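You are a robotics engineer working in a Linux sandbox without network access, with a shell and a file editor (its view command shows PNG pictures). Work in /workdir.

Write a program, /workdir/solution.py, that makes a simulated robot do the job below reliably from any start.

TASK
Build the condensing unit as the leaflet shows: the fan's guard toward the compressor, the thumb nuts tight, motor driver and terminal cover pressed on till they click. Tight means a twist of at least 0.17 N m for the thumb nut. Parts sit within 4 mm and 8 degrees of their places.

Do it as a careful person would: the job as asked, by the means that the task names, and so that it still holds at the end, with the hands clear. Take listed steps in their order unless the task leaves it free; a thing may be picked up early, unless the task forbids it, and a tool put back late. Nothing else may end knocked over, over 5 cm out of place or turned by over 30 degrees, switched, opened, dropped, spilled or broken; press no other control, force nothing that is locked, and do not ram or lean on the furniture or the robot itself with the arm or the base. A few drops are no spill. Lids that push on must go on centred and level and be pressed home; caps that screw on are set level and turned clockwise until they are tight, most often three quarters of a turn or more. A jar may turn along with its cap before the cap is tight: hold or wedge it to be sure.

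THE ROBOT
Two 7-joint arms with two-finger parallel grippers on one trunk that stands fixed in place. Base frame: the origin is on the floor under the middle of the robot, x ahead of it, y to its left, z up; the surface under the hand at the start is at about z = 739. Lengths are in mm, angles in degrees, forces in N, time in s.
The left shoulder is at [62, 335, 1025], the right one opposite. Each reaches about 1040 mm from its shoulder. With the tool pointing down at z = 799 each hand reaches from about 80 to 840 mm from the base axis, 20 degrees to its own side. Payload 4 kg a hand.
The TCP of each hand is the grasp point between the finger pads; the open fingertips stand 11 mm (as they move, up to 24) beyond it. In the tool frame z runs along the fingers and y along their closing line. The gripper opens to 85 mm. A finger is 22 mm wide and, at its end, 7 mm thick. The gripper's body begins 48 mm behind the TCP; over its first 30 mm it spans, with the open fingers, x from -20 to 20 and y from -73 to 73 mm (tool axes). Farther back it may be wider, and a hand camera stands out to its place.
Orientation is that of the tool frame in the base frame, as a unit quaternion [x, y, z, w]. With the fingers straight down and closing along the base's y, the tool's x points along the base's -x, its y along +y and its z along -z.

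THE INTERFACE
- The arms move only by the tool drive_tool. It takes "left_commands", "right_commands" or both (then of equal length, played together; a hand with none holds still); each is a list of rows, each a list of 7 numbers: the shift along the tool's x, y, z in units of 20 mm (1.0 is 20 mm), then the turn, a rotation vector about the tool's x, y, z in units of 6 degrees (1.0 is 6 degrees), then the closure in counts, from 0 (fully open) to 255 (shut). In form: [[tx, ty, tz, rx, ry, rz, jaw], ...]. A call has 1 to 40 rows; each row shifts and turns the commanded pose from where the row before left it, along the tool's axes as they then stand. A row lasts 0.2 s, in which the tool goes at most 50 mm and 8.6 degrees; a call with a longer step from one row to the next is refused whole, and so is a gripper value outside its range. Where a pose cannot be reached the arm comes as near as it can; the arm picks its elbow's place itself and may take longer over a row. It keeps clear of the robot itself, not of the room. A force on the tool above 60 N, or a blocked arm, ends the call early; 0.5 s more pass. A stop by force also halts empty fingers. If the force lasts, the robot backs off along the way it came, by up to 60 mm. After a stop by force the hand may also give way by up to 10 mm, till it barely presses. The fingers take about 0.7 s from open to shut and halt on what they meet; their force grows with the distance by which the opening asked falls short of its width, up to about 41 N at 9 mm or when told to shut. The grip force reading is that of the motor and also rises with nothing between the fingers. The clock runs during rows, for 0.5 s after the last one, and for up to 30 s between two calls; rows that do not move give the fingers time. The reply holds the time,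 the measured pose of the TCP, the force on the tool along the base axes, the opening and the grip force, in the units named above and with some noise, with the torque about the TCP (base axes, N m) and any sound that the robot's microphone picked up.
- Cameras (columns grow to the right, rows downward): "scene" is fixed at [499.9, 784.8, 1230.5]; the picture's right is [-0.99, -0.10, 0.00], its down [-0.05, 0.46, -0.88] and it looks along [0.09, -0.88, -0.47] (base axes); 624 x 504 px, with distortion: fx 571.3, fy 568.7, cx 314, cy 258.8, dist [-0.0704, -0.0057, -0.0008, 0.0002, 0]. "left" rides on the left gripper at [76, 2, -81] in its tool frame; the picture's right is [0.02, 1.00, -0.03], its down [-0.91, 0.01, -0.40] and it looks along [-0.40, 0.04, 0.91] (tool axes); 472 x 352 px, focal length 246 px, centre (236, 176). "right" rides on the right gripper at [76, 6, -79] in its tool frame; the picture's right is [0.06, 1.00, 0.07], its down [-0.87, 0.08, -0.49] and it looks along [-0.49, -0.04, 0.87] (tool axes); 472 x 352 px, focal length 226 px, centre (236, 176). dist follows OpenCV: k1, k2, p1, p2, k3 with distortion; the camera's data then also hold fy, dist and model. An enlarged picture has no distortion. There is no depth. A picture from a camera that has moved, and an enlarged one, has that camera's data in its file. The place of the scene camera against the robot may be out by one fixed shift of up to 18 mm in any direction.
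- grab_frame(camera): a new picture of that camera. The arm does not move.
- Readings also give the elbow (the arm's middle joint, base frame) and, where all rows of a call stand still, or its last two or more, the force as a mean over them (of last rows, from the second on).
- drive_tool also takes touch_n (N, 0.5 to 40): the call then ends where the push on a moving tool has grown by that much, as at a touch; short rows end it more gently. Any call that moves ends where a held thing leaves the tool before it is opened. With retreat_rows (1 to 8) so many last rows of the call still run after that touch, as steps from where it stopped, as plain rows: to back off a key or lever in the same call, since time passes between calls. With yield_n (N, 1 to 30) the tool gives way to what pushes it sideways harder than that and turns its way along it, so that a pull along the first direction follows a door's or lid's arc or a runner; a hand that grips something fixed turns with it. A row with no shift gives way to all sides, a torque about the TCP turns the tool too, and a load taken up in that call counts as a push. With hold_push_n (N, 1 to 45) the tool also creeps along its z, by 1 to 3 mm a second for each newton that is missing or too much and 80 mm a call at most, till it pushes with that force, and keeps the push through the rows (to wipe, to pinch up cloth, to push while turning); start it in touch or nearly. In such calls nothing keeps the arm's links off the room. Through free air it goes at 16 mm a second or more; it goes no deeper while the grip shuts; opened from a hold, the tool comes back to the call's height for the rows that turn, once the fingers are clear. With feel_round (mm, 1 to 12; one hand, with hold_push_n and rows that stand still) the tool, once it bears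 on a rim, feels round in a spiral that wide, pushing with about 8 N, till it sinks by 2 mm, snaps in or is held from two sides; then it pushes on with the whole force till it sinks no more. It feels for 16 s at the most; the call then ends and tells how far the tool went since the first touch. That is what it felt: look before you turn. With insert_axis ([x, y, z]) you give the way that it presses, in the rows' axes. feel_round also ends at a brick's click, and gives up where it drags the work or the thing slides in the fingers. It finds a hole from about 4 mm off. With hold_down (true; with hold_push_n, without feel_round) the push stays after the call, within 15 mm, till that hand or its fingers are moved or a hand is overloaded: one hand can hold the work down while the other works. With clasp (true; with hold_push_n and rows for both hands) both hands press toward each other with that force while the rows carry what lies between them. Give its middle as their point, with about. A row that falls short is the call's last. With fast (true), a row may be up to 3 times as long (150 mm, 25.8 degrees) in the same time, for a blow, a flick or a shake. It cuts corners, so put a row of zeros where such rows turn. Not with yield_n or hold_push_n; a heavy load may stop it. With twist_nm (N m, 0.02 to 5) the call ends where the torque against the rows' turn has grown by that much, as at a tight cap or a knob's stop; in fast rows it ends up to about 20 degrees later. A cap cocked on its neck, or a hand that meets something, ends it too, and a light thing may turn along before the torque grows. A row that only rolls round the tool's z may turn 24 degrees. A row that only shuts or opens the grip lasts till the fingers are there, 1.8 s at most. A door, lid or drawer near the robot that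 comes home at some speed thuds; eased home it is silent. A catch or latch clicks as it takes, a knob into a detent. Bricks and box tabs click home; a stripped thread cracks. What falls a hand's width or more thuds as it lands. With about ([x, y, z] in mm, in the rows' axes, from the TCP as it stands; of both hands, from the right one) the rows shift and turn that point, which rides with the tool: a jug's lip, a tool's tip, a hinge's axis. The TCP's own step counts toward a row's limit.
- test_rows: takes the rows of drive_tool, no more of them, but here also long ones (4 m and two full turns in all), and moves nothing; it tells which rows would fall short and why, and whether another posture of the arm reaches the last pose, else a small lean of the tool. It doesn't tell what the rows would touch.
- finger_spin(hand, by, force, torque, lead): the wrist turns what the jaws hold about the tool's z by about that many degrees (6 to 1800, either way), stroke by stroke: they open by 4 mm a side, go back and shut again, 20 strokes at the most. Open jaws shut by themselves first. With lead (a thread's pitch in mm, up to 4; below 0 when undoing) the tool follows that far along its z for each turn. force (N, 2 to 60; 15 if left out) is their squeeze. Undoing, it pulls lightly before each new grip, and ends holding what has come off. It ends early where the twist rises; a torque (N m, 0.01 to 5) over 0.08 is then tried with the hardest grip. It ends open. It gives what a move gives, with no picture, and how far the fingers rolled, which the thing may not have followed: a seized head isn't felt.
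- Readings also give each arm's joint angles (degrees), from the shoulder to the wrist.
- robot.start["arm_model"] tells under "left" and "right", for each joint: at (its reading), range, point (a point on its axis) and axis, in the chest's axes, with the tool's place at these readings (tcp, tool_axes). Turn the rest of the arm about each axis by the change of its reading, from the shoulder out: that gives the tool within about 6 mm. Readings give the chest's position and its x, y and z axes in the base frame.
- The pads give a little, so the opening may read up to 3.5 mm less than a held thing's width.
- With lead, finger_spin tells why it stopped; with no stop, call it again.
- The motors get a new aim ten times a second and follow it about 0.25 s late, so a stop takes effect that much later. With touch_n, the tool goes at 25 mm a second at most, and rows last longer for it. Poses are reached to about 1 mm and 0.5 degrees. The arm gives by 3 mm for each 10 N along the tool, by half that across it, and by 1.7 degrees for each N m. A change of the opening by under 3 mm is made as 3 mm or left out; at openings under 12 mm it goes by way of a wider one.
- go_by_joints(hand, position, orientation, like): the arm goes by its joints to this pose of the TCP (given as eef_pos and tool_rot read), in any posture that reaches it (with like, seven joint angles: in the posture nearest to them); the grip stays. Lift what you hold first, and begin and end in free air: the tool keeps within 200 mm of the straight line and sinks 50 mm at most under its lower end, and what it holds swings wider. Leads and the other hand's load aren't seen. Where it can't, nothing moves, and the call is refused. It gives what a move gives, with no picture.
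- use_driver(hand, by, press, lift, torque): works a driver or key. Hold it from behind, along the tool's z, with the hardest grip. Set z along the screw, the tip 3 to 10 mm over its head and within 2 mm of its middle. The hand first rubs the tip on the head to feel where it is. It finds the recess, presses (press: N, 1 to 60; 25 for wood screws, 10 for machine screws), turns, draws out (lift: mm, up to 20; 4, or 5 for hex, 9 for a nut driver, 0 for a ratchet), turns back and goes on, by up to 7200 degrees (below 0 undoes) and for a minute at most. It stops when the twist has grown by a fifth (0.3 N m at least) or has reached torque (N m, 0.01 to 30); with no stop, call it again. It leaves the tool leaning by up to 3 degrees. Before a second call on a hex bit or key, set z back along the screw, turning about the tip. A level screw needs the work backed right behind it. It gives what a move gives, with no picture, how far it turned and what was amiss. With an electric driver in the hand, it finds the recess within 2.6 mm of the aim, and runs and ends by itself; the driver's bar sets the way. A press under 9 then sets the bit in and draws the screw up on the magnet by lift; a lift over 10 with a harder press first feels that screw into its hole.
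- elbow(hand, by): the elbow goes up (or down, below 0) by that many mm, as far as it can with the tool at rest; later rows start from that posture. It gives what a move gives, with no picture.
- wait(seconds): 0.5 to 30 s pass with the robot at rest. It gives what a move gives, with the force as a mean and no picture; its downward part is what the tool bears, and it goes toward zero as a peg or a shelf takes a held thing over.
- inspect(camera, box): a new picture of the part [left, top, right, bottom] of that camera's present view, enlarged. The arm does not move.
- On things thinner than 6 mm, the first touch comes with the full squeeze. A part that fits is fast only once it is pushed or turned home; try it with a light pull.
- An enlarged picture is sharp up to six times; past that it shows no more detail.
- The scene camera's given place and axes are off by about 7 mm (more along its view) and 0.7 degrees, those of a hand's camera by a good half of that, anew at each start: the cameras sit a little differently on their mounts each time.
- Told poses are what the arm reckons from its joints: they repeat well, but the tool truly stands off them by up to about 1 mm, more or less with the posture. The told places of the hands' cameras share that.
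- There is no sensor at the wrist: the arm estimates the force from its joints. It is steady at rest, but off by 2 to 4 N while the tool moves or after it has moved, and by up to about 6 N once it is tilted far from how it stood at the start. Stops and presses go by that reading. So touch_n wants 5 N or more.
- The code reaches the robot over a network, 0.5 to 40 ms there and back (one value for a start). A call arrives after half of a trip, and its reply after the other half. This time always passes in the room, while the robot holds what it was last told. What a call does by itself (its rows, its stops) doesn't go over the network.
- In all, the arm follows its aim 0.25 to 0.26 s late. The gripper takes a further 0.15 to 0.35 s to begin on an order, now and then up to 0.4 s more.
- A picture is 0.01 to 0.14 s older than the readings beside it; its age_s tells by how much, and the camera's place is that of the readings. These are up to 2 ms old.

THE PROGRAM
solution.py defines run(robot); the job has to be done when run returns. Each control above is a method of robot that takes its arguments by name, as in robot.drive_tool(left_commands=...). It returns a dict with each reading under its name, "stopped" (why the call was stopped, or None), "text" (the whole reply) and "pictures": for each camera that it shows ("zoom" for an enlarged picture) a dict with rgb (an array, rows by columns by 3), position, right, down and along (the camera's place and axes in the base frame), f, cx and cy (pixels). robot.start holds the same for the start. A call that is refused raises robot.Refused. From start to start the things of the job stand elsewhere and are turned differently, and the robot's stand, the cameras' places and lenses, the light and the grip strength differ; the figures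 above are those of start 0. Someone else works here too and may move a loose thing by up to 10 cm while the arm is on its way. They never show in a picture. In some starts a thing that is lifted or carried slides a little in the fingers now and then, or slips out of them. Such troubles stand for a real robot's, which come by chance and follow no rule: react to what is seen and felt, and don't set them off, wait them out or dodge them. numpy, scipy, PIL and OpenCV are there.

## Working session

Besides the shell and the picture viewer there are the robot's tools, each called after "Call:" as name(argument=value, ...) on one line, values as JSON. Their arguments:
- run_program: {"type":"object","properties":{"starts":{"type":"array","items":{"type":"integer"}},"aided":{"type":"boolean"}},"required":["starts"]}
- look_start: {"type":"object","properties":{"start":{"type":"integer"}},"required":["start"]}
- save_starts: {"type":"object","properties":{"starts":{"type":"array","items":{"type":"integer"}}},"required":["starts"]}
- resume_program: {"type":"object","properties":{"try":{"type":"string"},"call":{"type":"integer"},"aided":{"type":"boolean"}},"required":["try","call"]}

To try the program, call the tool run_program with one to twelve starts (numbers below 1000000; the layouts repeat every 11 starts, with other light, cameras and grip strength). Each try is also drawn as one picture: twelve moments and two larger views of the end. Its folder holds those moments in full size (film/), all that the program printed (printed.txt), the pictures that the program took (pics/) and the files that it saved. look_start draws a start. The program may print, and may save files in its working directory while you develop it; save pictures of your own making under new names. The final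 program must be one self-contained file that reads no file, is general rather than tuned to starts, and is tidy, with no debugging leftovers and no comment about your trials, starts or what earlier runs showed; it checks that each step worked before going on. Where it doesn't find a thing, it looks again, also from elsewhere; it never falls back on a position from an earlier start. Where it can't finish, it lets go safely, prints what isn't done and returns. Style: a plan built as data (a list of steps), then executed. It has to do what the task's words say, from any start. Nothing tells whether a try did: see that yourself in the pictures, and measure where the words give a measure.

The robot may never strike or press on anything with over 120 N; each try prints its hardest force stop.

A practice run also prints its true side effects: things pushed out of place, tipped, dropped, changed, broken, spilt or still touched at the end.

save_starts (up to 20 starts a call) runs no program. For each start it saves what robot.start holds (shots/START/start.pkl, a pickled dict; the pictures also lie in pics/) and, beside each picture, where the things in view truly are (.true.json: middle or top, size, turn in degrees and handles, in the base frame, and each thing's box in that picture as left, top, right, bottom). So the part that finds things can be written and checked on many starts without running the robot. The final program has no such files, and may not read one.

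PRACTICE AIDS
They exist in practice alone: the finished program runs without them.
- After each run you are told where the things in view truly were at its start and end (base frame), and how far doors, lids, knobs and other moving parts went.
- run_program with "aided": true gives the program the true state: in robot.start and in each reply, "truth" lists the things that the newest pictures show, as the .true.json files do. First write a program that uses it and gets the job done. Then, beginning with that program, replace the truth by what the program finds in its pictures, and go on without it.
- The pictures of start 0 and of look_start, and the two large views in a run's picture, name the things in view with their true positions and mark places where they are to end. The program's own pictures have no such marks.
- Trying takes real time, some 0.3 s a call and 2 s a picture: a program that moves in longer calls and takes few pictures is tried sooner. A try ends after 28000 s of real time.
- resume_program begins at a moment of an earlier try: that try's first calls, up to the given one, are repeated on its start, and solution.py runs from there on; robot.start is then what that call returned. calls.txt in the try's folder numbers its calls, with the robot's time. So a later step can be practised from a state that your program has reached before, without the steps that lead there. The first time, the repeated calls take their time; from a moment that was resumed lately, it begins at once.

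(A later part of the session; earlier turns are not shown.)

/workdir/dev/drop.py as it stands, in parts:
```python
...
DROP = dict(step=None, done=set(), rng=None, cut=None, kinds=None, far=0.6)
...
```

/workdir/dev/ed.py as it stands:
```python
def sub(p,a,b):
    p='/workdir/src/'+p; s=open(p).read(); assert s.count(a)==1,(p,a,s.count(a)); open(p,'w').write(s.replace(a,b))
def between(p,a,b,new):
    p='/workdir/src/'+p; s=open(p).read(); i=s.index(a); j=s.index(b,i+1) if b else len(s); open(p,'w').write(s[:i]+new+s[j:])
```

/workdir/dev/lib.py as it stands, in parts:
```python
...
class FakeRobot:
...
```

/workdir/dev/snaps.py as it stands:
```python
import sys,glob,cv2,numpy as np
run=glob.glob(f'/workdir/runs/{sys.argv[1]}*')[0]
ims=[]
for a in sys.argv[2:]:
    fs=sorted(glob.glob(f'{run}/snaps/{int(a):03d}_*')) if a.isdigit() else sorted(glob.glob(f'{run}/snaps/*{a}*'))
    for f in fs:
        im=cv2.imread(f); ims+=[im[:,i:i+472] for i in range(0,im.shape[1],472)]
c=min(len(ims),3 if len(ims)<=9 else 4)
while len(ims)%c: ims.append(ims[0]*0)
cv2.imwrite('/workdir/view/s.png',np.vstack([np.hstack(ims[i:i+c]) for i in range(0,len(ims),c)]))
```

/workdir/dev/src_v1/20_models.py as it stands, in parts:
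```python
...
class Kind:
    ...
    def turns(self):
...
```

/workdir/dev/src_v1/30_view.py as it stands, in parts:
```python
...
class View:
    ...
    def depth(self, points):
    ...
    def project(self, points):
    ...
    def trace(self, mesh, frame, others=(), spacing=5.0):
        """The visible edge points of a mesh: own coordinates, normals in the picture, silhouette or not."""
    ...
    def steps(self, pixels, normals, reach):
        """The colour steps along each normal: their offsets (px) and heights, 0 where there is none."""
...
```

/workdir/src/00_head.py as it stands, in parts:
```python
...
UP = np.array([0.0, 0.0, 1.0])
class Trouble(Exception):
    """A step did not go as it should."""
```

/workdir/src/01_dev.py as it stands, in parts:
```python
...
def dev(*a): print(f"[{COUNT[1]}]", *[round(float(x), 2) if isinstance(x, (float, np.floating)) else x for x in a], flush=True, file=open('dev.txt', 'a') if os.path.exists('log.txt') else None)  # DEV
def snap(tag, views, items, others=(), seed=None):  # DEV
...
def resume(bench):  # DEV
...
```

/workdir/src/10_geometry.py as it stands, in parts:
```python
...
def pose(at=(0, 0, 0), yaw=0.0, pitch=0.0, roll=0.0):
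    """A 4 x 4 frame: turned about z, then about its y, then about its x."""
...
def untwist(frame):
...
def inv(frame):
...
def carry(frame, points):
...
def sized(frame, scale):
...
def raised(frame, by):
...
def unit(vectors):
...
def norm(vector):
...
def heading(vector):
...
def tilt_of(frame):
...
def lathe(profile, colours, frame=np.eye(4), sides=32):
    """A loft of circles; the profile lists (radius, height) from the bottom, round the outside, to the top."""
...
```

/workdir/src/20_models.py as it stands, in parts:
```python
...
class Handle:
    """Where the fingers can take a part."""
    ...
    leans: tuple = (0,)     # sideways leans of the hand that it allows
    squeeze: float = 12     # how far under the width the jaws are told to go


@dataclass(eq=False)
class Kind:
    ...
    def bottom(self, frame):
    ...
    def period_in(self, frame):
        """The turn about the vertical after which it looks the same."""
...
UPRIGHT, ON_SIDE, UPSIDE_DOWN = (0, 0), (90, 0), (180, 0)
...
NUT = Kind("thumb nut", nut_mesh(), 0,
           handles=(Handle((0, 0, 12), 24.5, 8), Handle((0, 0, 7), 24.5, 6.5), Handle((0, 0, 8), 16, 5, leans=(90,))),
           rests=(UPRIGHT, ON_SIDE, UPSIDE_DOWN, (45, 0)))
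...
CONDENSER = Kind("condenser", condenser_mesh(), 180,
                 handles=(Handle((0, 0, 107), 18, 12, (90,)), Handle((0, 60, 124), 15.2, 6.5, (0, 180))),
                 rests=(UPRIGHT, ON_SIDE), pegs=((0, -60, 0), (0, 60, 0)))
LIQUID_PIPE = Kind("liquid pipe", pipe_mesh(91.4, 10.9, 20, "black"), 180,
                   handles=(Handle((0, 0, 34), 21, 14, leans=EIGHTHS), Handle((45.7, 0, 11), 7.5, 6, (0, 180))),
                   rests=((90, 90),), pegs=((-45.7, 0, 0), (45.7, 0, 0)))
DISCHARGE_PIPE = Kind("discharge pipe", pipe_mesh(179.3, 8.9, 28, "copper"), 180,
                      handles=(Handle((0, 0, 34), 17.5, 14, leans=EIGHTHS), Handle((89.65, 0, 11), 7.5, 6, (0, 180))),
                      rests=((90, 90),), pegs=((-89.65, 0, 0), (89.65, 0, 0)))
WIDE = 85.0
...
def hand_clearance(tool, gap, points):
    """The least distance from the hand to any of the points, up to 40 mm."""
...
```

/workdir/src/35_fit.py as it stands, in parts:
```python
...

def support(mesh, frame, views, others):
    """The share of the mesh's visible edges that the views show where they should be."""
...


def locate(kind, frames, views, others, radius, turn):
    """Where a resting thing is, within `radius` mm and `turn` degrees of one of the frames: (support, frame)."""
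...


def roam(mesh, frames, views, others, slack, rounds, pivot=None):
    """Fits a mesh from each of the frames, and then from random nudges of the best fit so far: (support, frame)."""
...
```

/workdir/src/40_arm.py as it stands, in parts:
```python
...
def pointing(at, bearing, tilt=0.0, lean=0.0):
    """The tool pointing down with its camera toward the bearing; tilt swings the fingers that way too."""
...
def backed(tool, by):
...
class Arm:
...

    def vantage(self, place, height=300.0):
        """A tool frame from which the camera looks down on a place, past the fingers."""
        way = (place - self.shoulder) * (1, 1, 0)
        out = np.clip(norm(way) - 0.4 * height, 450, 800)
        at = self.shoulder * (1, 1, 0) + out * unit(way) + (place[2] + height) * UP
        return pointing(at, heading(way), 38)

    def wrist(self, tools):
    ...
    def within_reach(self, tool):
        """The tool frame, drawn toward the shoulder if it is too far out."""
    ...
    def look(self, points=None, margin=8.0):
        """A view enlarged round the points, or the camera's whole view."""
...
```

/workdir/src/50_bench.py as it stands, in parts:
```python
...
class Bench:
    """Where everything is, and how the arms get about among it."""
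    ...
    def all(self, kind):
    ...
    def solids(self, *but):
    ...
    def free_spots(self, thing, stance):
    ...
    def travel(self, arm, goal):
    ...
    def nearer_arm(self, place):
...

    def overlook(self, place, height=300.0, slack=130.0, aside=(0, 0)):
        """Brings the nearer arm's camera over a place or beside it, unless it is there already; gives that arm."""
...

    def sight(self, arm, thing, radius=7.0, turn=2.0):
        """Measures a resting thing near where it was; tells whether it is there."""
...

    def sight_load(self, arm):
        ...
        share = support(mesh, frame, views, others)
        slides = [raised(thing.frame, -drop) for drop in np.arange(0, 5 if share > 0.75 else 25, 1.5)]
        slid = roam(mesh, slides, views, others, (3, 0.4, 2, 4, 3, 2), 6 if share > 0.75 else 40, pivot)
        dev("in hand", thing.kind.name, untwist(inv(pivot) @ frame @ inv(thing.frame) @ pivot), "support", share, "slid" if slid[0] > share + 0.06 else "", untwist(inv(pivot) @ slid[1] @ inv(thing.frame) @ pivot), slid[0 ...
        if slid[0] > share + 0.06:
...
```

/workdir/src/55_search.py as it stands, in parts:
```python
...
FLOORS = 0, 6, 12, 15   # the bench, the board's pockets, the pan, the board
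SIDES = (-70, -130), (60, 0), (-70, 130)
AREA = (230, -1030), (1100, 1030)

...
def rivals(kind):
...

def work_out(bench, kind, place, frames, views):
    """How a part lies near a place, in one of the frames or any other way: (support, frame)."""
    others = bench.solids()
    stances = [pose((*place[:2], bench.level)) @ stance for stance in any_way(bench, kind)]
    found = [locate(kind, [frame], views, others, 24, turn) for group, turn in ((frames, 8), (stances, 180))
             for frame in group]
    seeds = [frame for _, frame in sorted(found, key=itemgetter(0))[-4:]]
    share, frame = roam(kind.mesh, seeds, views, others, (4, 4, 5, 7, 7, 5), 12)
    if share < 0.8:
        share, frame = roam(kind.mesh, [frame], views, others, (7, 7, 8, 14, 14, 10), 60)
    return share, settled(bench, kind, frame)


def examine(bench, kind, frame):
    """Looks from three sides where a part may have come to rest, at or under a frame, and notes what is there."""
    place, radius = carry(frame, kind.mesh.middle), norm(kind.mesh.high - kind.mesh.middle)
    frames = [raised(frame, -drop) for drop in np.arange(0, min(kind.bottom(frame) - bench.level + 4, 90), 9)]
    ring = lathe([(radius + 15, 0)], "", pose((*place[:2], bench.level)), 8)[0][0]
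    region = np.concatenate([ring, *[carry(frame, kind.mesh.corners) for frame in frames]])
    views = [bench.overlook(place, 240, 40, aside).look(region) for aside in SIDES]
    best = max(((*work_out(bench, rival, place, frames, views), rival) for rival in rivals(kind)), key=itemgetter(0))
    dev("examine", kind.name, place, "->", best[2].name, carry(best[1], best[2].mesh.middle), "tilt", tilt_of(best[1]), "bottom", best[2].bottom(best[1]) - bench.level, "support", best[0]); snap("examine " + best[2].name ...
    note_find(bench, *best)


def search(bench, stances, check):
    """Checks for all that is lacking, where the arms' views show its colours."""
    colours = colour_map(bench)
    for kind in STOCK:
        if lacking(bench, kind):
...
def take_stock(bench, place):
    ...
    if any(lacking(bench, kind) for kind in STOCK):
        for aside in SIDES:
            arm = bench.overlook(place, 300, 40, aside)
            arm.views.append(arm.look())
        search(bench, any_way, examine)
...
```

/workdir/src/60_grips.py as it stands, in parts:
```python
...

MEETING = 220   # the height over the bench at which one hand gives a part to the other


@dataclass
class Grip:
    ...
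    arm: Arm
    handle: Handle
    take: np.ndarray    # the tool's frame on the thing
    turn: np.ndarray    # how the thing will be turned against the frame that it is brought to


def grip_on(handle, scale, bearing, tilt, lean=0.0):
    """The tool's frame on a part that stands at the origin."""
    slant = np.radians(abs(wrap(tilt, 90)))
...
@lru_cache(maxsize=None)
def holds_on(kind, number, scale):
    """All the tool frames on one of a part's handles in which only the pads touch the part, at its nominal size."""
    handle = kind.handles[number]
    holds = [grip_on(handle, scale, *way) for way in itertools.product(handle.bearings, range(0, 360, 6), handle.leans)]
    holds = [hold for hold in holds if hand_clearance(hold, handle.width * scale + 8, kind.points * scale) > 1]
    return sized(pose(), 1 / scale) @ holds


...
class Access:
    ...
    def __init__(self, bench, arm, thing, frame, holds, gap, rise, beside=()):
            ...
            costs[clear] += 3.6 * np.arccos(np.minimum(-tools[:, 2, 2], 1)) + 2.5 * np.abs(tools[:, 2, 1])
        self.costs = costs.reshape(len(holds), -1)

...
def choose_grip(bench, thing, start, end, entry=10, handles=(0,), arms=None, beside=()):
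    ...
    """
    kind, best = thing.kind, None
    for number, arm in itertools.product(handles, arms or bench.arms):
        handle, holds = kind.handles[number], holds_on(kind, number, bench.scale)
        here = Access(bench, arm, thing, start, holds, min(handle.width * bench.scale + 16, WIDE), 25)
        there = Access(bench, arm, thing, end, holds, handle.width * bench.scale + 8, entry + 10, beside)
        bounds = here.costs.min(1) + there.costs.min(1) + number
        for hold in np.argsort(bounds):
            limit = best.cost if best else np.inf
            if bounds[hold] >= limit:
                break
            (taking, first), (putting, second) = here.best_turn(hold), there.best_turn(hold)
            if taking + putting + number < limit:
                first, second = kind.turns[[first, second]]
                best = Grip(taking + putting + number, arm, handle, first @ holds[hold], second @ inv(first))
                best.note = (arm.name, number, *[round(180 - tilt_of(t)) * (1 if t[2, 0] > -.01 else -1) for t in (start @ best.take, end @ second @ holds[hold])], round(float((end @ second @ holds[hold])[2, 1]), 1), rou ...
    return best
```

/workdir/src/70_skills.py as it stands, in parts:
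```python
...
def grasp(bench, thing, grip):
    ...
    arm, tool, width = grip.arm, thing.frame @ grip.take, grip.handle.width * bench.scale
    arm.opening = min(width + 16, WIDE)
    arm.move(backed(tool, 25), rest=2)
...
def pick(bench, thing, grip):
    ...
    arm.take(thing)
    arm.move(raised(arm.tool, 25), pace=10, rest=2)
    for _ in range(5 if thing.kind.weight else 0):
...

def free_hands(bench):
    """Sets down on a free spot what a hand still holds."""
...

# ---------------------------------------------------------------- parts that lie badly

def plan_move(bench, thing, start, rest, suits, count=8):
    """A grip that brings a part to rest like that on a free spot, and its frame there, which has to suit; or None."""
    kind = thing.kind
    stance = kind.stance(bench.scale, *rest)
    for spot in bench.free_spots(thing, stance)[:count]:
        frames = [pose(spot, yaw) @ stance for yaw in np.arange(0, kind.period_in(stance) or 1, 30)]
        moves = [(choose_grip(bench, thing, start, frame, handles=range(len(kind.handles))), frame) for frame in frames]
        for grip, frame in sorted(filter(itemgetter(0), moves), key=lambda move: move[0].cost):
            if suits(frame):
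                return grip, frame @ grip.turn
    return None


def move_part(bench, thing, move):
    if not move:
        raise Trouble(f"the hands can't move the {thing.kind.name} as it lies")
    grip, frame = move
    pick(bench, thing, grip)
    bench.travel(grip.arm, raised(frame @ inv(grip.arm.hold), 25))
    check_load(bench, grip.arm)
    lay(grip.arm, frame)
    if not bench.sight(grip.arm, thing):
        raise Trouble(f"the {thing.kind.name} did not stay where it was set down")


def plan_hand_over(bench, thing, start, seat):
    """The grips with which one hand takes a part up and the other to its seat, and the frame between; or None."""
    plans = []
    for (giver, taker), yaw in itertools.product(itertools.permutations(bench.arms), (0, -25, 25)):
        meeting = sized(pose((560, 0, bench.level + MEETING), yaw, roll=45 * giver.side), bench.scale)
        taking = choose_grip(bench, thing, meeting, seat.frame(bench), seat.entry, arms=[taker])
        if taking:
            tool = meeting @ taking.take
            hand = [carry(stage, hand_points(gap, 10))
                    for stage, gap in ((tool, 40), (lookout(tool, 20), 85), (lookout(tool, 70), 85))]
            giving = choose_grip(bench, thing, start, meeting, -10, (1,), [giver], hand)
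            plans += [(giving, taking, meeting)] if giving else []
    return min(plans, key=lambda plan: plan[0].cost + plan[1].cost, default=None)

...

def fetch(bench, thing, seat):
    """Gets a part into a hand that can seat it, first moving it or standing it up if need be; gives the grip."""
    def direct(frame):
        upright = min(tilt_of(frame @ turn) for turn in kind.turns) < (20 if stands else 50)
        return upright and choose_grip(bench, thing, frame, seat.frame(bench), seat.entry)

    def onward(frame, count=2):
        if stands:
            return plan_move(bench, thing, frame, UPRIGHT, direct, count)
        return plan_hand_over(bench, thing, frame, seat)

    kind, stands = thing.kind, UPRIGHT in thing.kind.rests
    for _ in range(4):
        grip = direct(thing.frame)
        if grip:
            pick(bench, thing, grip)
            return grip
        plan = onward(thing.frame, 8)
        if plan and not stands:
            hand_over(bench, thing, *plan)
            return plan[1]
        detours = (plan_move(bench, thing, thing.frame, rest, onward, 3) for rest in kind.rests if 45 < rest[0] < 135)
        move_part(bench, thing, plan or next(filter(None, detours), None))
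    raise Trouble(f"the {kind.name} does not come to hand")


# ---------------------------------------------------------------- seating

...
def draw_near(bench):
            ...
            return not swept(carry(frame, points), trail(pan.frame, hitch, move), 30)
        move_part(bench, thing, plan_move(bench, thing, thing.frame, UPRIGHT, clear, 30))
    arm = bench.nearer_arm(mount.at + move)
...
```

View /workdir/view/s.png

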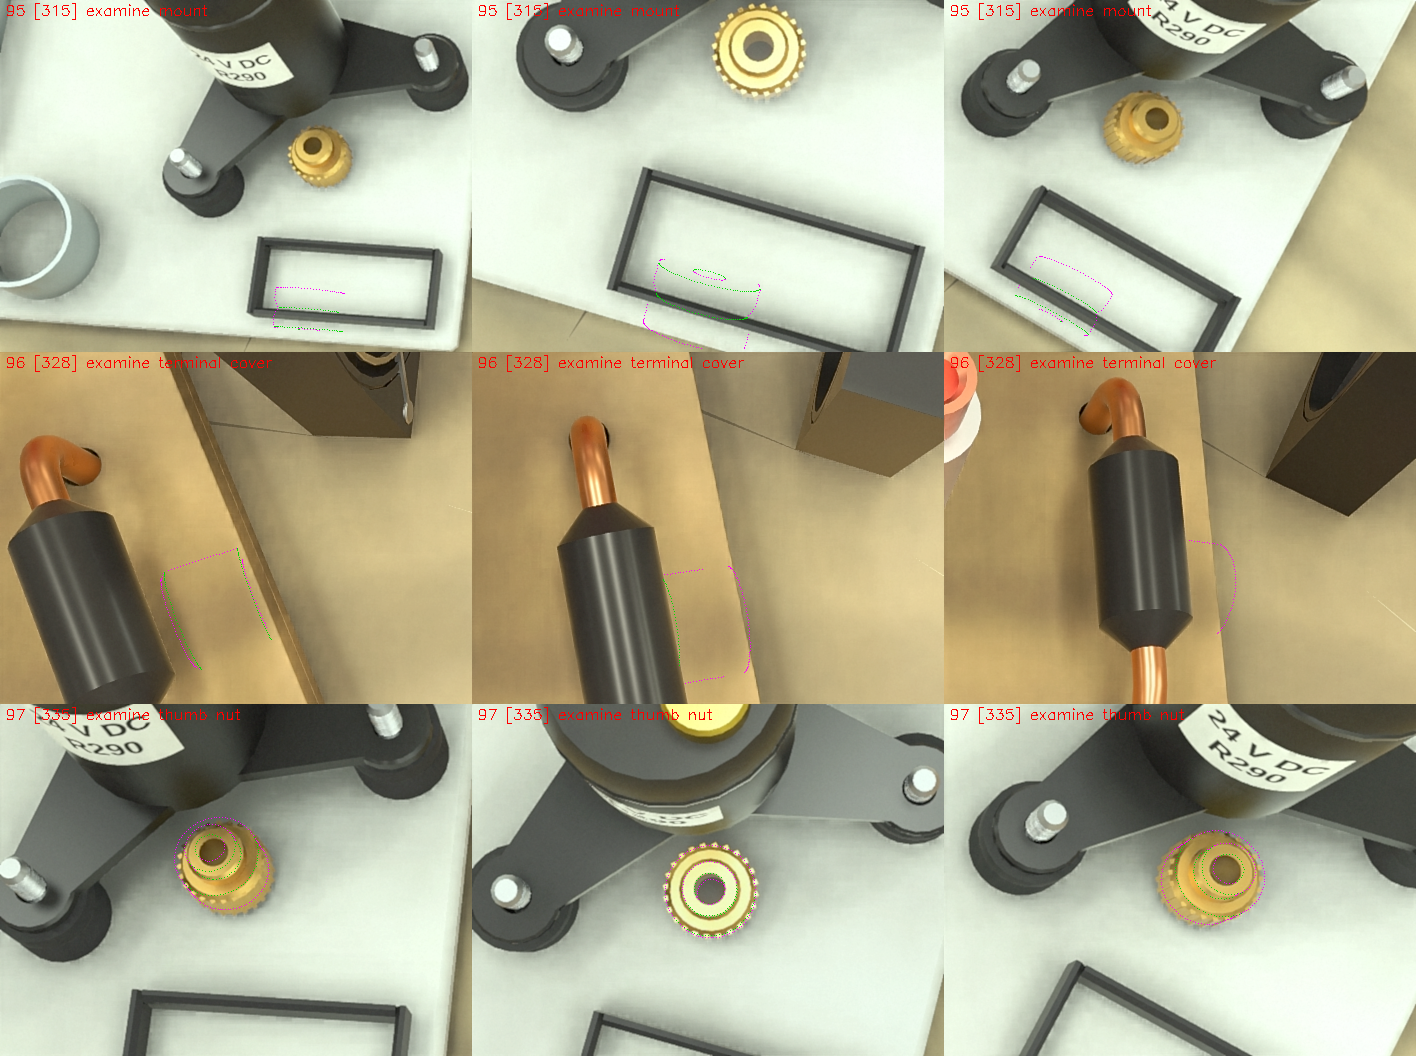

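```bash
cd /workdir && ls runs/022_start9/snaps | grep -E "_(136|641|610|607|582)_"; python3 dev/snaps.py 022_start9 _136_ _641_ _582_ _607_ _610_; grep -A8 "^\[136\] exam" runs/022_start9/dev.txt | cut -c1-200
```

```text
042_136_examine_mount.png
167_582_held_condenser.png
173_607_held_condenser.png
174_610_held_condenser.png
181_641_examine_condenser.png
[136] examine mount [496.76 226.81 780.67] -> mount [487.7  217.92 753.5 ] tilt 0.0 bottom 6.03 support 0.97
[136] == set mount 2 299
[136] grip mount ('left', 0, 0, 0, 0.0, 0.0, 0.0)
[138] sight mount [489.61 216.57 745.46] 2.53 moved [ 1.83 -1.46 -0.    0.    0.   -0.97] support 0.68
[141] gripped -0.64 25.4 [-0.25 -0.18 -0.19  0.    0.   -0.3 ] [-0.1  1.1  1.2]
[143] in hand mount [ 1.19 -0.4   0.04 -0.02 -1.74  0.19] support 0.47 slid [-2.78 -0.46  6.86 -0.18 -0.27 -1.01] 0.87
[145] in hand mount [ 0.17 -0.07 -0.01  0.11 -0.   -0.08] support 0.93  [ 0.17 -0.01 -0.    0.35 -0.01  0.79] 0.92
[146] sight base pan [524.08 437.31 739.43] -12.69 moved [ 0.35  0.23 -0.    0.    0.   -0.06] support 0.78
[148]   down  [-0.2   0.26 -0.89] [-1.7 -0.3  4.2]
```

View /workdir/view/s.png

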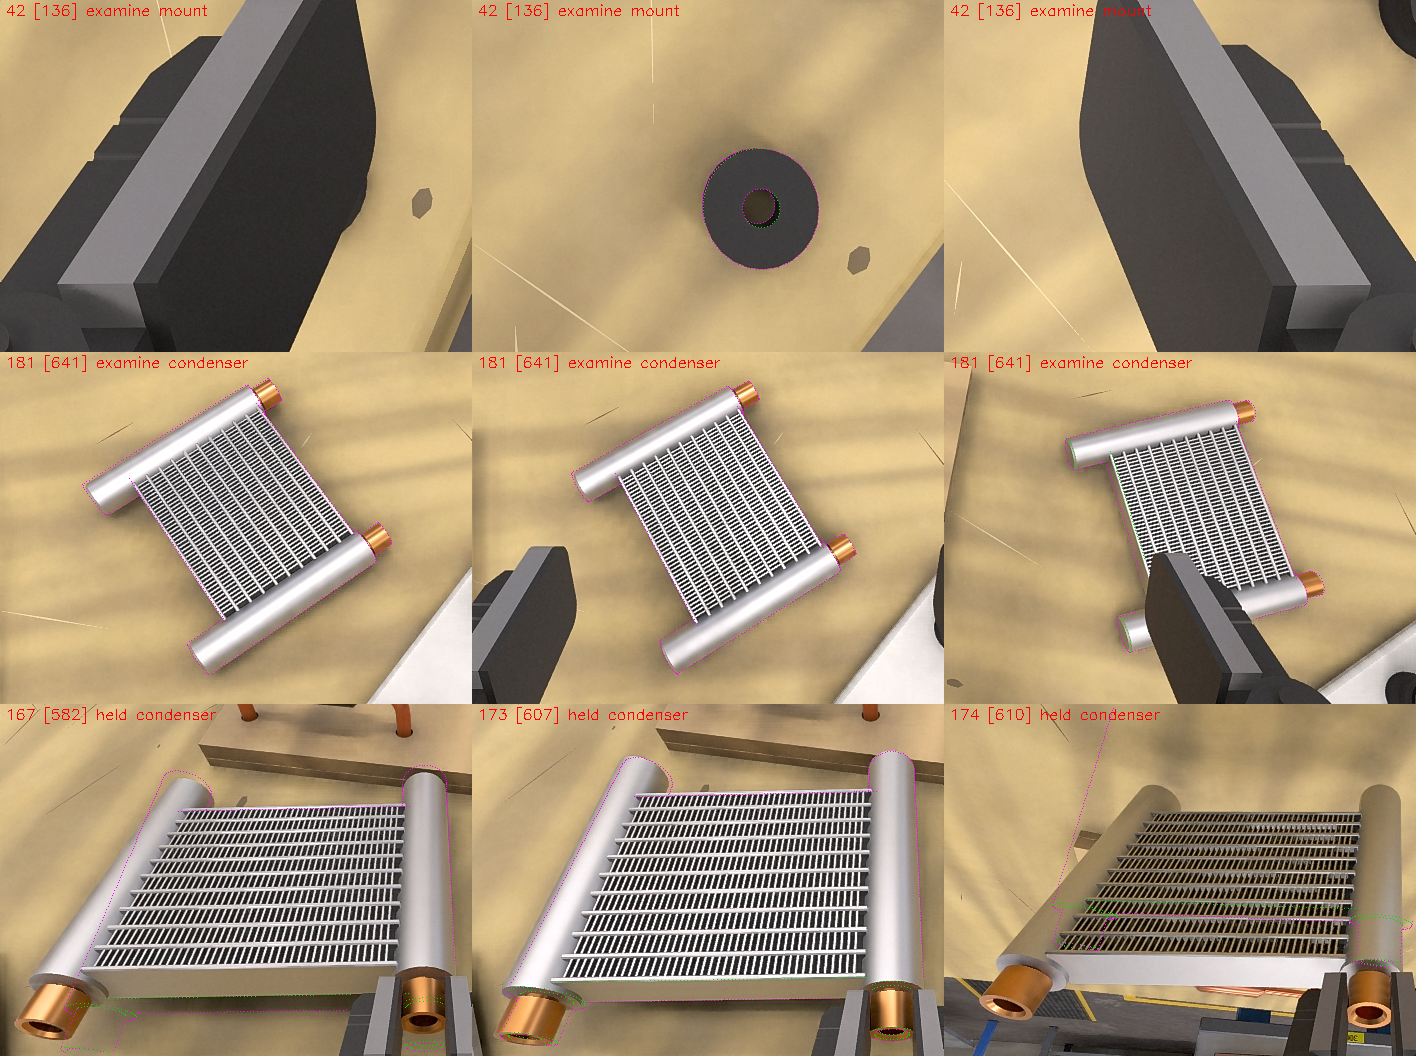

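```bash
cd /workdir && cat > /tmp/e3.py <<'EOF'
exec(open('/workdir/dev/ed.py').read())
sub('20_models.py','''    squeeze: float = 12     # how far under the width the jaws are told to go
''','''    squeeze: float = 12     # how far under the width the jaws are told to go
    lift: float = 25        # how far the hand rises till the part hangs free
''')
sub('20_models.py',"Handle((0, 60, 124), 15.2, 6.5, (0, 180))),","Handle((0, 60, 124), 15.2, 6.5, squeeze=4, lift=130)),")
sub('40_arm.py','''    def vantage(self, place, height=300.0):
        """A tool frame from which the camera looks down on a place, past the fingers."""
''','''    def vantage(self, place, height=300.0, lean=0.0):
        """A tool frame from which the camera looks down on a place, past the fingers; with a lean, from one side."""
''')
sub('40_arm.py','''        out = np.clip(norm(way) - 0.4 * height, 450, 800)
        at = self.shoulder * (1, 1, 0) + out * unit(way) + (place[2] + height) * UP
        return pointing(at, heading(way), 38)
''','''        out = np.clip(norm(way) - 0.4 * height, 450, 800)
        return pose(place, heading(way), roll=lean) @ pointing((out - norm(way), 0, height), 0, 38)
''')
between('50_bench.py','    def overlook','    def sight(','''    def overlook(self, place, height=300.0, slack=130.0, lean=0.0):
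        """Brings the nearer arm's camera over a place, unless it is there already; gives that arm."""
        arm = self.nearer_arm(place)
        goal, arm.opening = arm.within_reach(arm.vantage(np.r_[place[:2], self.level], height, lean)), WIDE
        if norm(untwist(inv(arm.tool) @ goal) * (1, 1, 1, 4, 4, 4)) > slack:
            self.travel(arm, goal)
        return arm

''')
sub('50_bench.py','''        slides = [raised(thing.frame, -drop) for drop in np.arange(0, 5 if share > 0.75 else 25, 1.5)]
        slid = roam(mesh, slides, views, others, (3, 0.4, 2, 4, 3, 2), 6 if share > 0.75 else 40, pivot)
''','''        drops, swings, rounds = (5, 0, 6) if share > 0.75 else (25, 90, 40)
        slides = [raised(thing.frame, -drop) for drop in np.arange(0, drops, 1.5)]
        slides += [pivot @ pose(pitch=swing) @ inv(pivot) @ thing.frame for swing in range(-swings, swings, 3)]
        slid = roam(mesh, slides, views, others, (3, 0.4, 2, 4, 3, 2), rounds, pivot)
''')
between('35_fit.py','def support','def locate','''def support(mesh, frame, views, others, known=()):
    """The share of the mesh's visible edges that the views show where they should be, apart from known solids' edges."""
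    hits, total = 0.0, 5.0
    for view in views:
        local, normals, rim = view.trace(mesh, frame, others, 4)
        if len(local):
            points = carry(frame, local)
            pixels, zoom = view.project(points), view.f / view.depth(points)
            offsets, heights = view.steps(pixels, normals, 5)
            shown = ((np.abs(offsets) < 0.6 + 0.3 * zoom[:, None]) & (heights > 11)).any(1)
            for solid, place in known:
                theirs = view.project(carry(place, view.trace(solid, place, [(mesh, frame)], 2)[0]))
                shown &= cKDTree(theirs).query(pixels)[0] > 1 + zoom
            weights = np.where(rim, 1, 0.4)
            hits += weights @ shown
            total += weights.sum()
    return hits / total


''')
between('55_search.py','def work_out','def search','''def work_out(bench, kind, place, frames, views):
    """How a part lies near a place, in one of the frames or any other way: (support, frame)."""
    others = bench.solids()
    stances = [pose((*place[:2], bench.level)) @ stance for stance in any_way(bench, kind)]
    found = [locate(kind, [frame], views, [], 24, turn) for group, turn in ((frames, 8), (stances, 180))
             for frame in group]
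    seeds = sorted((frame for _, frame in found), key=lambda frame: support(kind.mesh, frame, views, [], others))[-4:]
    share, frame = roam(kind.mesh, seeds, views, [], (4, 4, 5, 7, 7, 5), 12)
    if share < 0.8:
        share, frame = roam(kind.mesh, [frame], views, [], (7, 7, 8, 14, 14, 10), 60)
    plain = support(kind.mesh, frame, views, [], others) > 0.4 and kind.bottom(frame) > bench.level - 5
    dev("  work out", kind.name, share, support(kind.mesh, frame, views, others), support(kind.mesh, frame, views, [], others), kind.bottom(frame) - bench.level, tilt_of(frame))  # DEV
    return plain * support(kind.mesh, frame, views, others), settled(bench, kind, frame)


def examine(bench, kind, frame):
    """Looks from three sides where a part may have come to rest, at or under a frame, and notes what is there."""
    place, radius = carry(frame, kind.mesh.middle), norm(kind.mesh.high - kind.mesh.middle)
    frames = [raised(frame, -drop) for drop in np.arange(0, min(kind.bottom(frame) - bench.level + 4, 90), 9)]
    ring = lathe([(radius + 15, 0)], "", pose((*place[:2], bench.level)), 8)[0][0]
    region = np.concatenate([ring, *[carry(frame, kind.mesh.corners) for frame in frames]])
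    views = [bench.overlook(place, 260, 40, lean).look(region) for lean in (-24, 0, 24)]
    best = max(((*work_out(bench, rival, place, frames, views), rival) for rival in rivals(kind)
                if lacking(bench, rival)), key=itemgetter(0))
    dev("examine", kind.name, place, "->", best[2].name, carry(best[1], best[2].mesh.middle), "tilt", tilt_of(best[1]), "bottom", best[2].bottom(best[1]) - bench.level, "support", best[0]); snap("examine " + best[2].name, views, [(best[2].mesh, best[1])], bench.solids(), frame)  # DEV
    note_find(bench, *best)


''')
sub('55_search.py','''        for aside in SIDES:
            arm = bench.overlook(place, 300, 40, aside)
''','''        for aside in ((-70, -130, 0), (60, 0, 0), (-70, 130, 0)):
            arm = bench.overlook(place + aside, slack=40)
''')
sub('55_search.py','SIDES = (-70, -130), (60, 0), (-70, 130)\n','')

sub('60_grips.py','''    handle: Handle
    take: np.ndarray    # the tool's frame on the thing
    turn: np.ndarray    # how the thing will be turned against the frame that it is brought to
''','''    turn: np.ndarray            # how the thing will be turned against the frame that it is brought to
    take: np.ndarray = None     # the tool's frame on the thing
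    handle: Handle = None
    opening: float = WIDE       # of the fingers, as they go round it
''')
between('60_grips.py','    kind, best = thing.kind, None',None,'''    kind, best = thing.kind, None
    for (play, fee), number, arm in itertools.product(((16, 0), (7, 12)), handles, arms or bench.arms):
        handle, holds, fee = kind.handles[number], holds_on(kind, number, bench.scale), fee + number
        if best and best.cost <= fee:
            continue
        width = handle.width * bench.scale
        here = Access(bench, arm, thing, start, holds, min(width + play, WIDE), handle.lift)
        there = Access(bench, arm, thing, end, holds, width + 8, entry + 10, beside)
        bounds = here.costs.min(1) + there.costs.min(1) + fee
        for hold in np.argsort(bounds):
            limit = best.cost if best else np.inf
            if bounds[hold] >= limit:
                break
            (taking, first), (putting, second) = here.best_turn(hold), there.best_turn(hold)
            if taking + putting + fee < limit:
                first, second = kind.turns[[first, second]]
                best = Grip(taking + putting + fee, arm, second @ inv(first), first @ holds[hold], handle, here.gap)
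                best.note = (arm.name, number, *[round(180 - tilt_of(t)) * (1 if t[2, 0] > -.01 else -1) for t in (start @ best.take, end @ second @ holds[hold])], round(float((end @ second @ holds[hold])[2, 1]), 1), round(float(taking), 1), round(float(putting), 1), play)  # DEV
    return best


def keep_grip(bench, arm, end):
    """The grip that an arm has on its load, if that can bring it to a frame; or None."""
    cost, turn = Access(bench, arm, arm.load, end, inv(arm.hold)[None], arm.gap + 8, 20).best_turn(0)
    return Grip(cost, arm, arm.load.kind.turns[turn]) if np.isfinite(cost) else None
''')
sub('70_skills.py','arm.opening = min(width + 16, WIDE)','arm.opening = grip.opening')
sub('70_skills.py','arm.move(raised(arm.tool, 25), pace=10, rest=2)','arm.move(raised(arm.tool, grip.handle.lift), pace=10, rest=2)')
between('70_skills.py','def free_hands','def plan_hand_over','''# ---------------------------------------------------------------- parts that lie badly

def anywhere(frame):
    return True


def plan_move(bench, thing, start, aims, count=6):
    """A grip that brings a part to a free spot, and its frame there; or None.

    start is its frame, or the arm that holds it. Each aim is a way to rest, and a test that the frame has to pass.
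    """
    def grip_for(frame):
        if isinstance(start, Arm):
            return keep_grip(bench, start, frame)
        return choose_grip(bench, thing, start, frame, handles=range(len(thing.kind.handles)))

    for rest, suits in aims if isinstance(start, Arm) or grip_for(start) else []:
        stance = thing.kind.stance(bench.scale, *rest)
        for spot in bench.free_spots(thing, stance)[:count]:
            frames = [pose(spot, yaw) @ stance for yaw in np.arange(0, thing.kind.period_in(stance) or 1, 30)]
            moves = [(grip, frame) for grip, frame in zip(map(grip_for, frames), frames) if grip]
            for grip, frame in sorted(moves, key=lambda move: move[0].cost):
                if suits(frame):
                    return grip, frame @ grip.turn
    return None


def move_part(bench, thing, aims, count=6):
    """Moves a part to a free spot, for the first of the aims that can be met."""
    t0 = time.time()  # DEV
    move = plan_move(bench, thing, thing.frame, aims, count)
    dev("plan move", time.time() - t0, move and (move[1][:3, 3], round(tilt_of(move[1]))))  # DEV
    if not move:
        raise Trouble(f"the hands can't move the {thing.kind.name} as it lies")
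    grip, frame = move
    pick(bench, thing, grip)
    if norm(untwist(grip.arm.hold @ grip.take)[3:]) > 8:    # it has swung in the fingers
        _, frame = plan_move(bench, thing, grip.arm, aims, count) or (None, None)
    if frame is None:
        raise Trouble(f"the {thing.kind.name} hangs badly in the fingers")
    bench.travel(grip.arm, raised(frame @ inv(grip.arm.hold), 25))
    check_load(bench, grip.arm)
    lay(grip.arm, frame)
    if not bench.sight(grip.arm, thing):
        raise Trouble(f"the {thing.kind.name} did not stay where it was set down")


def free_hands(bench):
    """Sets down what a hand still holds: on a free spot, or else right where it is."""
    for arm in bench.arms:
        thing = arm.load
        if thing:
            arm.rest()
            move = arm.grips and plan_move(bench, thing, arm, [(rest, anywhere) for rest in (*thing.kind.rests, UPRIGHT)])
            with suppress(Trouble):
                if move:
                    bench.travel(arm, raised(move[1] @ inv(arm.hold), 35))
                    lay(arm, move[1])
            if arm.load and arm.grips:
                lay(arm, raised(thing.frame, bench.level - thing.kind.bottom(thing.frame)))
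            arm.load, thing.fallen = None, True


''')
between('70_skills.py','def fetch','# ---------------------------------------------------------------- seating','''def fetch(bench, thing, seat):
    """Gets a part into a hand that can seat it, first moving it or standing it up if need be; gives the grip."""
    def direct(frame):
        upright = min(tilt_of(frame @ turn) for turn in kind.turns) < (20 if stands else 50)
        return upright and choose_grip(bench, thing, frame, seat.frame(bench), seat.entry)

    def onward(frame):
        if stands:
            return plan_move(bench, thing, frame, [(UPRIGHT, direct)], 2)
        return plan_hand_over(bench, thing, frame, seat)

    kind, stands = thing.kind, UPRIGHT in thing.kind.rests
    aims = [(rest, direct if rest == UPRIGHT else onward) for rest in kind.rests if rest != UPSIDE_DOWN]
    for _ in range(4):
        if grip := direct(thing.frame):
            pick(bench, thing, grip)
            return grip
        if plan := not stands and onward(thing.frame):
            hand_over(bench, thing, *plan)
            return plan[1]
        move_part(bench, thing, aims + [(rest, anywhere) for rest in kind.rests])
    raise Trouble(f"the {kind.name} does not come to hand")


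''')
sub('70_skills.py','move_part(bench, thing, plan_move(bench, thing, thing.frame, UPRIGHT, clear, 30))','move_part(bench, thing, [(UPRIGHT, clear)], 30)')
EOF
python3 /tmp/e3.py && sed -i 's/far=0.6/far=0.9/' dev/drop.py && cat >> dev/drop.py <<'EOF'
_open, _recover, FAILS = open_steps, recover, Counter()
def recover(bench):
    FAILS[DROP['step']] += 1; _recover(bench)
def open_steps(bench):
    for name in [n for n in FAILS if FAILS[n] == 4]:
        print('GIVEN UP', name); FAILS[name] += 1
    return [s for s in _open(bench) if FAILS[s[0]] < 4]
_print = print
def print(*a, **k):
    if 'stopped on its way' not in str(a[0]) or k: _print(*a, **k)
EOF
dev/build.sh "dev/notight.py dev/drop.py"
```

```text
2017 solution.py
```

```bash
cd /workdir && cat >> dev/lib.py <<'EOF'
def load_state(run,call):
    global STATE
    STATE=pickle.load(open(f'/workdir/runs/{run}/states/{call}.pkl','rb')); STATE=('x',*STATE[1:])
    b=Bench(FakeRobot(int(run.split('start')[1]))); resume(b); return b
EOF
cat > /tmp/t1.py <<'EOF'
exec(open('dev/lib.py').read())
class Stop(Exception): pass
def pick(b,t,g): print('  pick',g.note); raise Stop
def hand_over(b,t,g,k,m): print('  over',g.note,k.note,heading(m[:,0]), (m@g.turn@g.take)[:3,[0,2]].T.ravel(), (m@k.take)[:3,[0,2]].T.ravel()); raise Stop
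def go(b,t,seat):
    t0=time.time()
    try: fetch(b,t,seat)
    except (Stop,Trouble) as e: print('  ',e,round(time.time()-t0,1))
b=load_state('022_start0',335); go(b,min(b.all(NUT),key=lambda t:abs(t.at[0]-667)),NUT_SEATS[0])
b=load_state('022_start9',641); go(b,b.first(CONDENSER),CONDENSER_SEAT)
c=b.first(CONDENSER); c.frame=CONDENSER_SEAT.frame(b)
for yaw in (0,90,200):
  for k,s in ((LIQUID_PIPE,LIQUID_SEAT),(DISCHARGE_PIPE,DISCHARGE_SEAT)):
    t=b.first(k); f=t.frame; t.frame=pose((520,660,b.level),yaw)@k.stance(b.scale,90,90); go(b,t,s); t.frame=f
EOF
python3 /tmp/t1.py
```

```text
[0] plan move 6.36 None
   the hands can't move the thumb nut as it lies 6.4
[0] plan move 0.14 None
   the hands can't move the condenser as it lies 0.1
[0] plan move 0.03 None
   the hands can't move the liquid pipe as it lies 0.2
[0] plan move 0.03 None
   the hands can't move the discharge pipe as it lies 0.3
[0] plan move 0.03 None
   the hands can't move the liquid pipe as it lies 0.1
[0] plan move 0.03 None
   the hands can't move the discharge pipe as it lies 0.1
[0] plan move 0.03 None
   the hands can't move the liquid pipe as it lies 0.1
[0] plan move 0.03 None
   the hands can't move the discharge pipe as it lies 0.1
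```

```bash
cd /workdir && cat > /tmp/t2.py <<'EOF'
exec(open('dev/lib.py').read())
b=load_state('022_start9',641); print(b.scale,b.level,[a.shoulder for a in b.arms],b.arms[0].hand, b.arms[0].longest)
def show(b,t):
  for n,h in enumerate(t.kind.handles):
    H=holds_on(t.kind,n,b.scale)
    for a in b.arms:
        A=Access(b,a,t,t.frame,H,h.width*b.scale+7,h.lift)
        ok=np.argwhere(np.isfinite(A.costs))
        rooms=[[hand_clearance(st,A.gap,A.points) for st in (A.tools[i,j],backed(A.tools[i,j],25),raised(A.tools[i,j],A.rise),lookout(A.tools[i,j],A.rise))] for i,j in ok]
        print(t.kind.name,n,a.name,len(H),len(ok),np.round(max(rooms,key=min),1) if rooms else None, (A.tools[...,2,2]<-.25).sum())
show(b,b.first(CONDENSER))
t=b.first(LIQUID_PIPE); t.frame=pose((520,660,b.level),0)@t.kind.stance(b.scale,90,90); show(b,t); print(t.frame)
b=load_state('022_start0',335); show(b,min(b.all(NUT),key=lambda t:abs(t.at[0]-667)))
EOF
python3 /tmp/t2.py
```

```text
1.0050691287097997 739.4307973145076 [array([  60.1,  330. , 1025. ]), array([  60.1, -330. , 1025. ])] 309.50006462034867 726.216135242685
condenser 0 left 17 0 None 0
condenser 0 right 17 0 None 0
condenser 1 left 16 0 None 11
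condenser 1 right 16 0 None 11
liquid pipe 0 left 218 0 None 128
liquid pipe 0 right 218 0 None 128
liquid pipe 1 left 90 0 None 0
liquid pipe 1 right 90 0 None 0
[[  0.     0.     1.01 497.44]
 [ -1.01   0.     0.   660.  ]
 [ -0.    -1.01   0.   750.39]
 [  0.     0.     0.     1.  ]]
thumb nut 0 left 60 0 None 600
thumb nut 0 right 60 0 None 600
thumb nut 1 left 60 59 [ 0.  15.6  4.9 32.9] 600
thumb nut 1 right 60 264 [ 1.2 16.6  4.1 28.8] 600
thumb nut 2 left 60 0 None 0
thumb nut 2 right 60 0 None 0
```

```bash
cd /workdir && sed -i 's/7.5, 6, (0, 180)))/7.5, 6, (90, 270)))/; s/Handle((0, 60, 124), 15.2, 6.5, squeeze=4, lift=130)/Handle((0, 60, 129.5), 15.2, 6.5, (0, 180), squeeze=4, lift=130)/' src/20_models.py && cat > /tmp/e4.py <<'EOF'
exec(open('/workdir/dev/ed.py').read())
sub('60_grips.py','def holds_on(kind, number, scale):','def holds_on(kind, number, scale, offset):')
sub('60_grips.py','''    holds = [grip_on(handle, scale, *way) for way in itertools.product(handle.bearings, range(0, 360, 6), handle.leans)]
''','''    holds = [grip_on(handle, scale, *way) @ pose((offset, 0, 0))
             for way in itertools.product(handle.bearings, range(0, 360, 6), handle.leans)]
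''')
sub('60_grips.py','''    return sized(pose(), 1 / scale) @ holds
''','''    return sized(pose(), 1 / scale) @ np.reshape(holds, (-1, 4, 4))
''')
sub('60_grips.py','costs.reshape(len(holds), -1)','costs.reshape(self.tools.shape[:2])')
sub('60_grips.py','''    for (play, fee), number, arm in itertools.product(((16, 0), (7, 12)), handles, arms or bench.arms):
        handle, holds, fee = kind.handles[number], holds_on(kind, number, bench.scale), fee + number
        if best and best.cost <= fee:
            continue
''','''    for (play, offset, fee), number, arm in itertools.product(MANNERS, handles, arms or bench.arms):
        fee += number
        if best and best.cost <= fee:
            continue
        handle, holds = kind.handles[number], holds_on(kind, number, bench.scale, offset)
''')
sub('60_grips.py','''gives a part to the other
''','''gives a part to the other
# How much wider than a part the fingers open, how far off the pads' middle they take it, and what that costs.
MANNERS = (16, 0, 0), (7, 0, 15), (7, 7, 20), (7, -7, 20)
''')
EOF
python3 /tmp/e4.py; python3 /tmp/t1.py
```

```text
[0] plan move 122.15 (array([ 520.  , -200.  ,  755.44]), 180)
  pick ('right', 1, -10, -12, 0.0, 7.4, 0.8, 7)
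    122.1
[0] plan move 0.85 (array([560.  , 660.  , 739.43]), 0)
  pick ('left', 1, 18, -72, 0.0, 4.8, 4.6, 16)
    0.8
  over ('left', 1, -30, -75, -0.0, 2.3, 0.3, 16) ('right', 0, -12, -46, 0.7, 0.2, 4.8, 16) -25.000000000000004 [ 0.11  0.23 -0.97 -0.41 -0.88 -0.26] [ 0.89 -0.41 -0.21 -0.19  0.09 -0.98]
    1.2
  over ('left', 1, 12, 57, 0.0, 1.0, 1.0, 16) ('right', 0, 0, 45, 0.7, 0.1, 8.0, 16) 0.0 [ 0.   -0.54  0.84 -0.   -0.84 -0.54] [ 1.  0.  0.  0. -0. -1.]
    1.0
  over ('left', 1, 24, 69, 0.0, 2.3, 1.7, 16) ('right', 0, -12, -46, 0.7, 0.2, 4.8, 16) -25.000000000000004 [-0.15 -0.32  0.93 -0.39 -0.85 -0.36] [ 0.89 -0.41 -0.21 -0.19  0.09 -0.98]
    1.7
  over ('left', 1, -12, -57, -0.0, 1.7, 0.1, 16) ('right', 0, 0, 45, 0.7, 0.0, 8.0, 16) 25.000000000000004 [-0.23  0.49 -0.84  0.35 -0.76 -0.54] [ 0.91  0.42  0.    0.   -0.   -1.  ]
    0.4
  over ('left', 1, -24, -69, 0.0, 1.6, 0.6, 16) ('right', 0, -12, -46, 0.7, 0.2, 4.8, 16) -25.000000000000004 [ 0.15  0.32 -0.93 -0.39 -0.85 -0.36] [ 0.89 -0.41 -0.21 -0.19  0.09 -0.98]
    0.3
  over ('left', 1, -12, -57, -0.0, 0.8, 0.1, 16) ('right', 0, 0, 45, 0.7, 0.0, 8.0, 16) 25.000000000000004 [-0.23  0.49 -0.84  0.35 -0.76 -0.54] [ 0.91  0.42  0.    0.   -0.   -1.  ]
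    0.2
```

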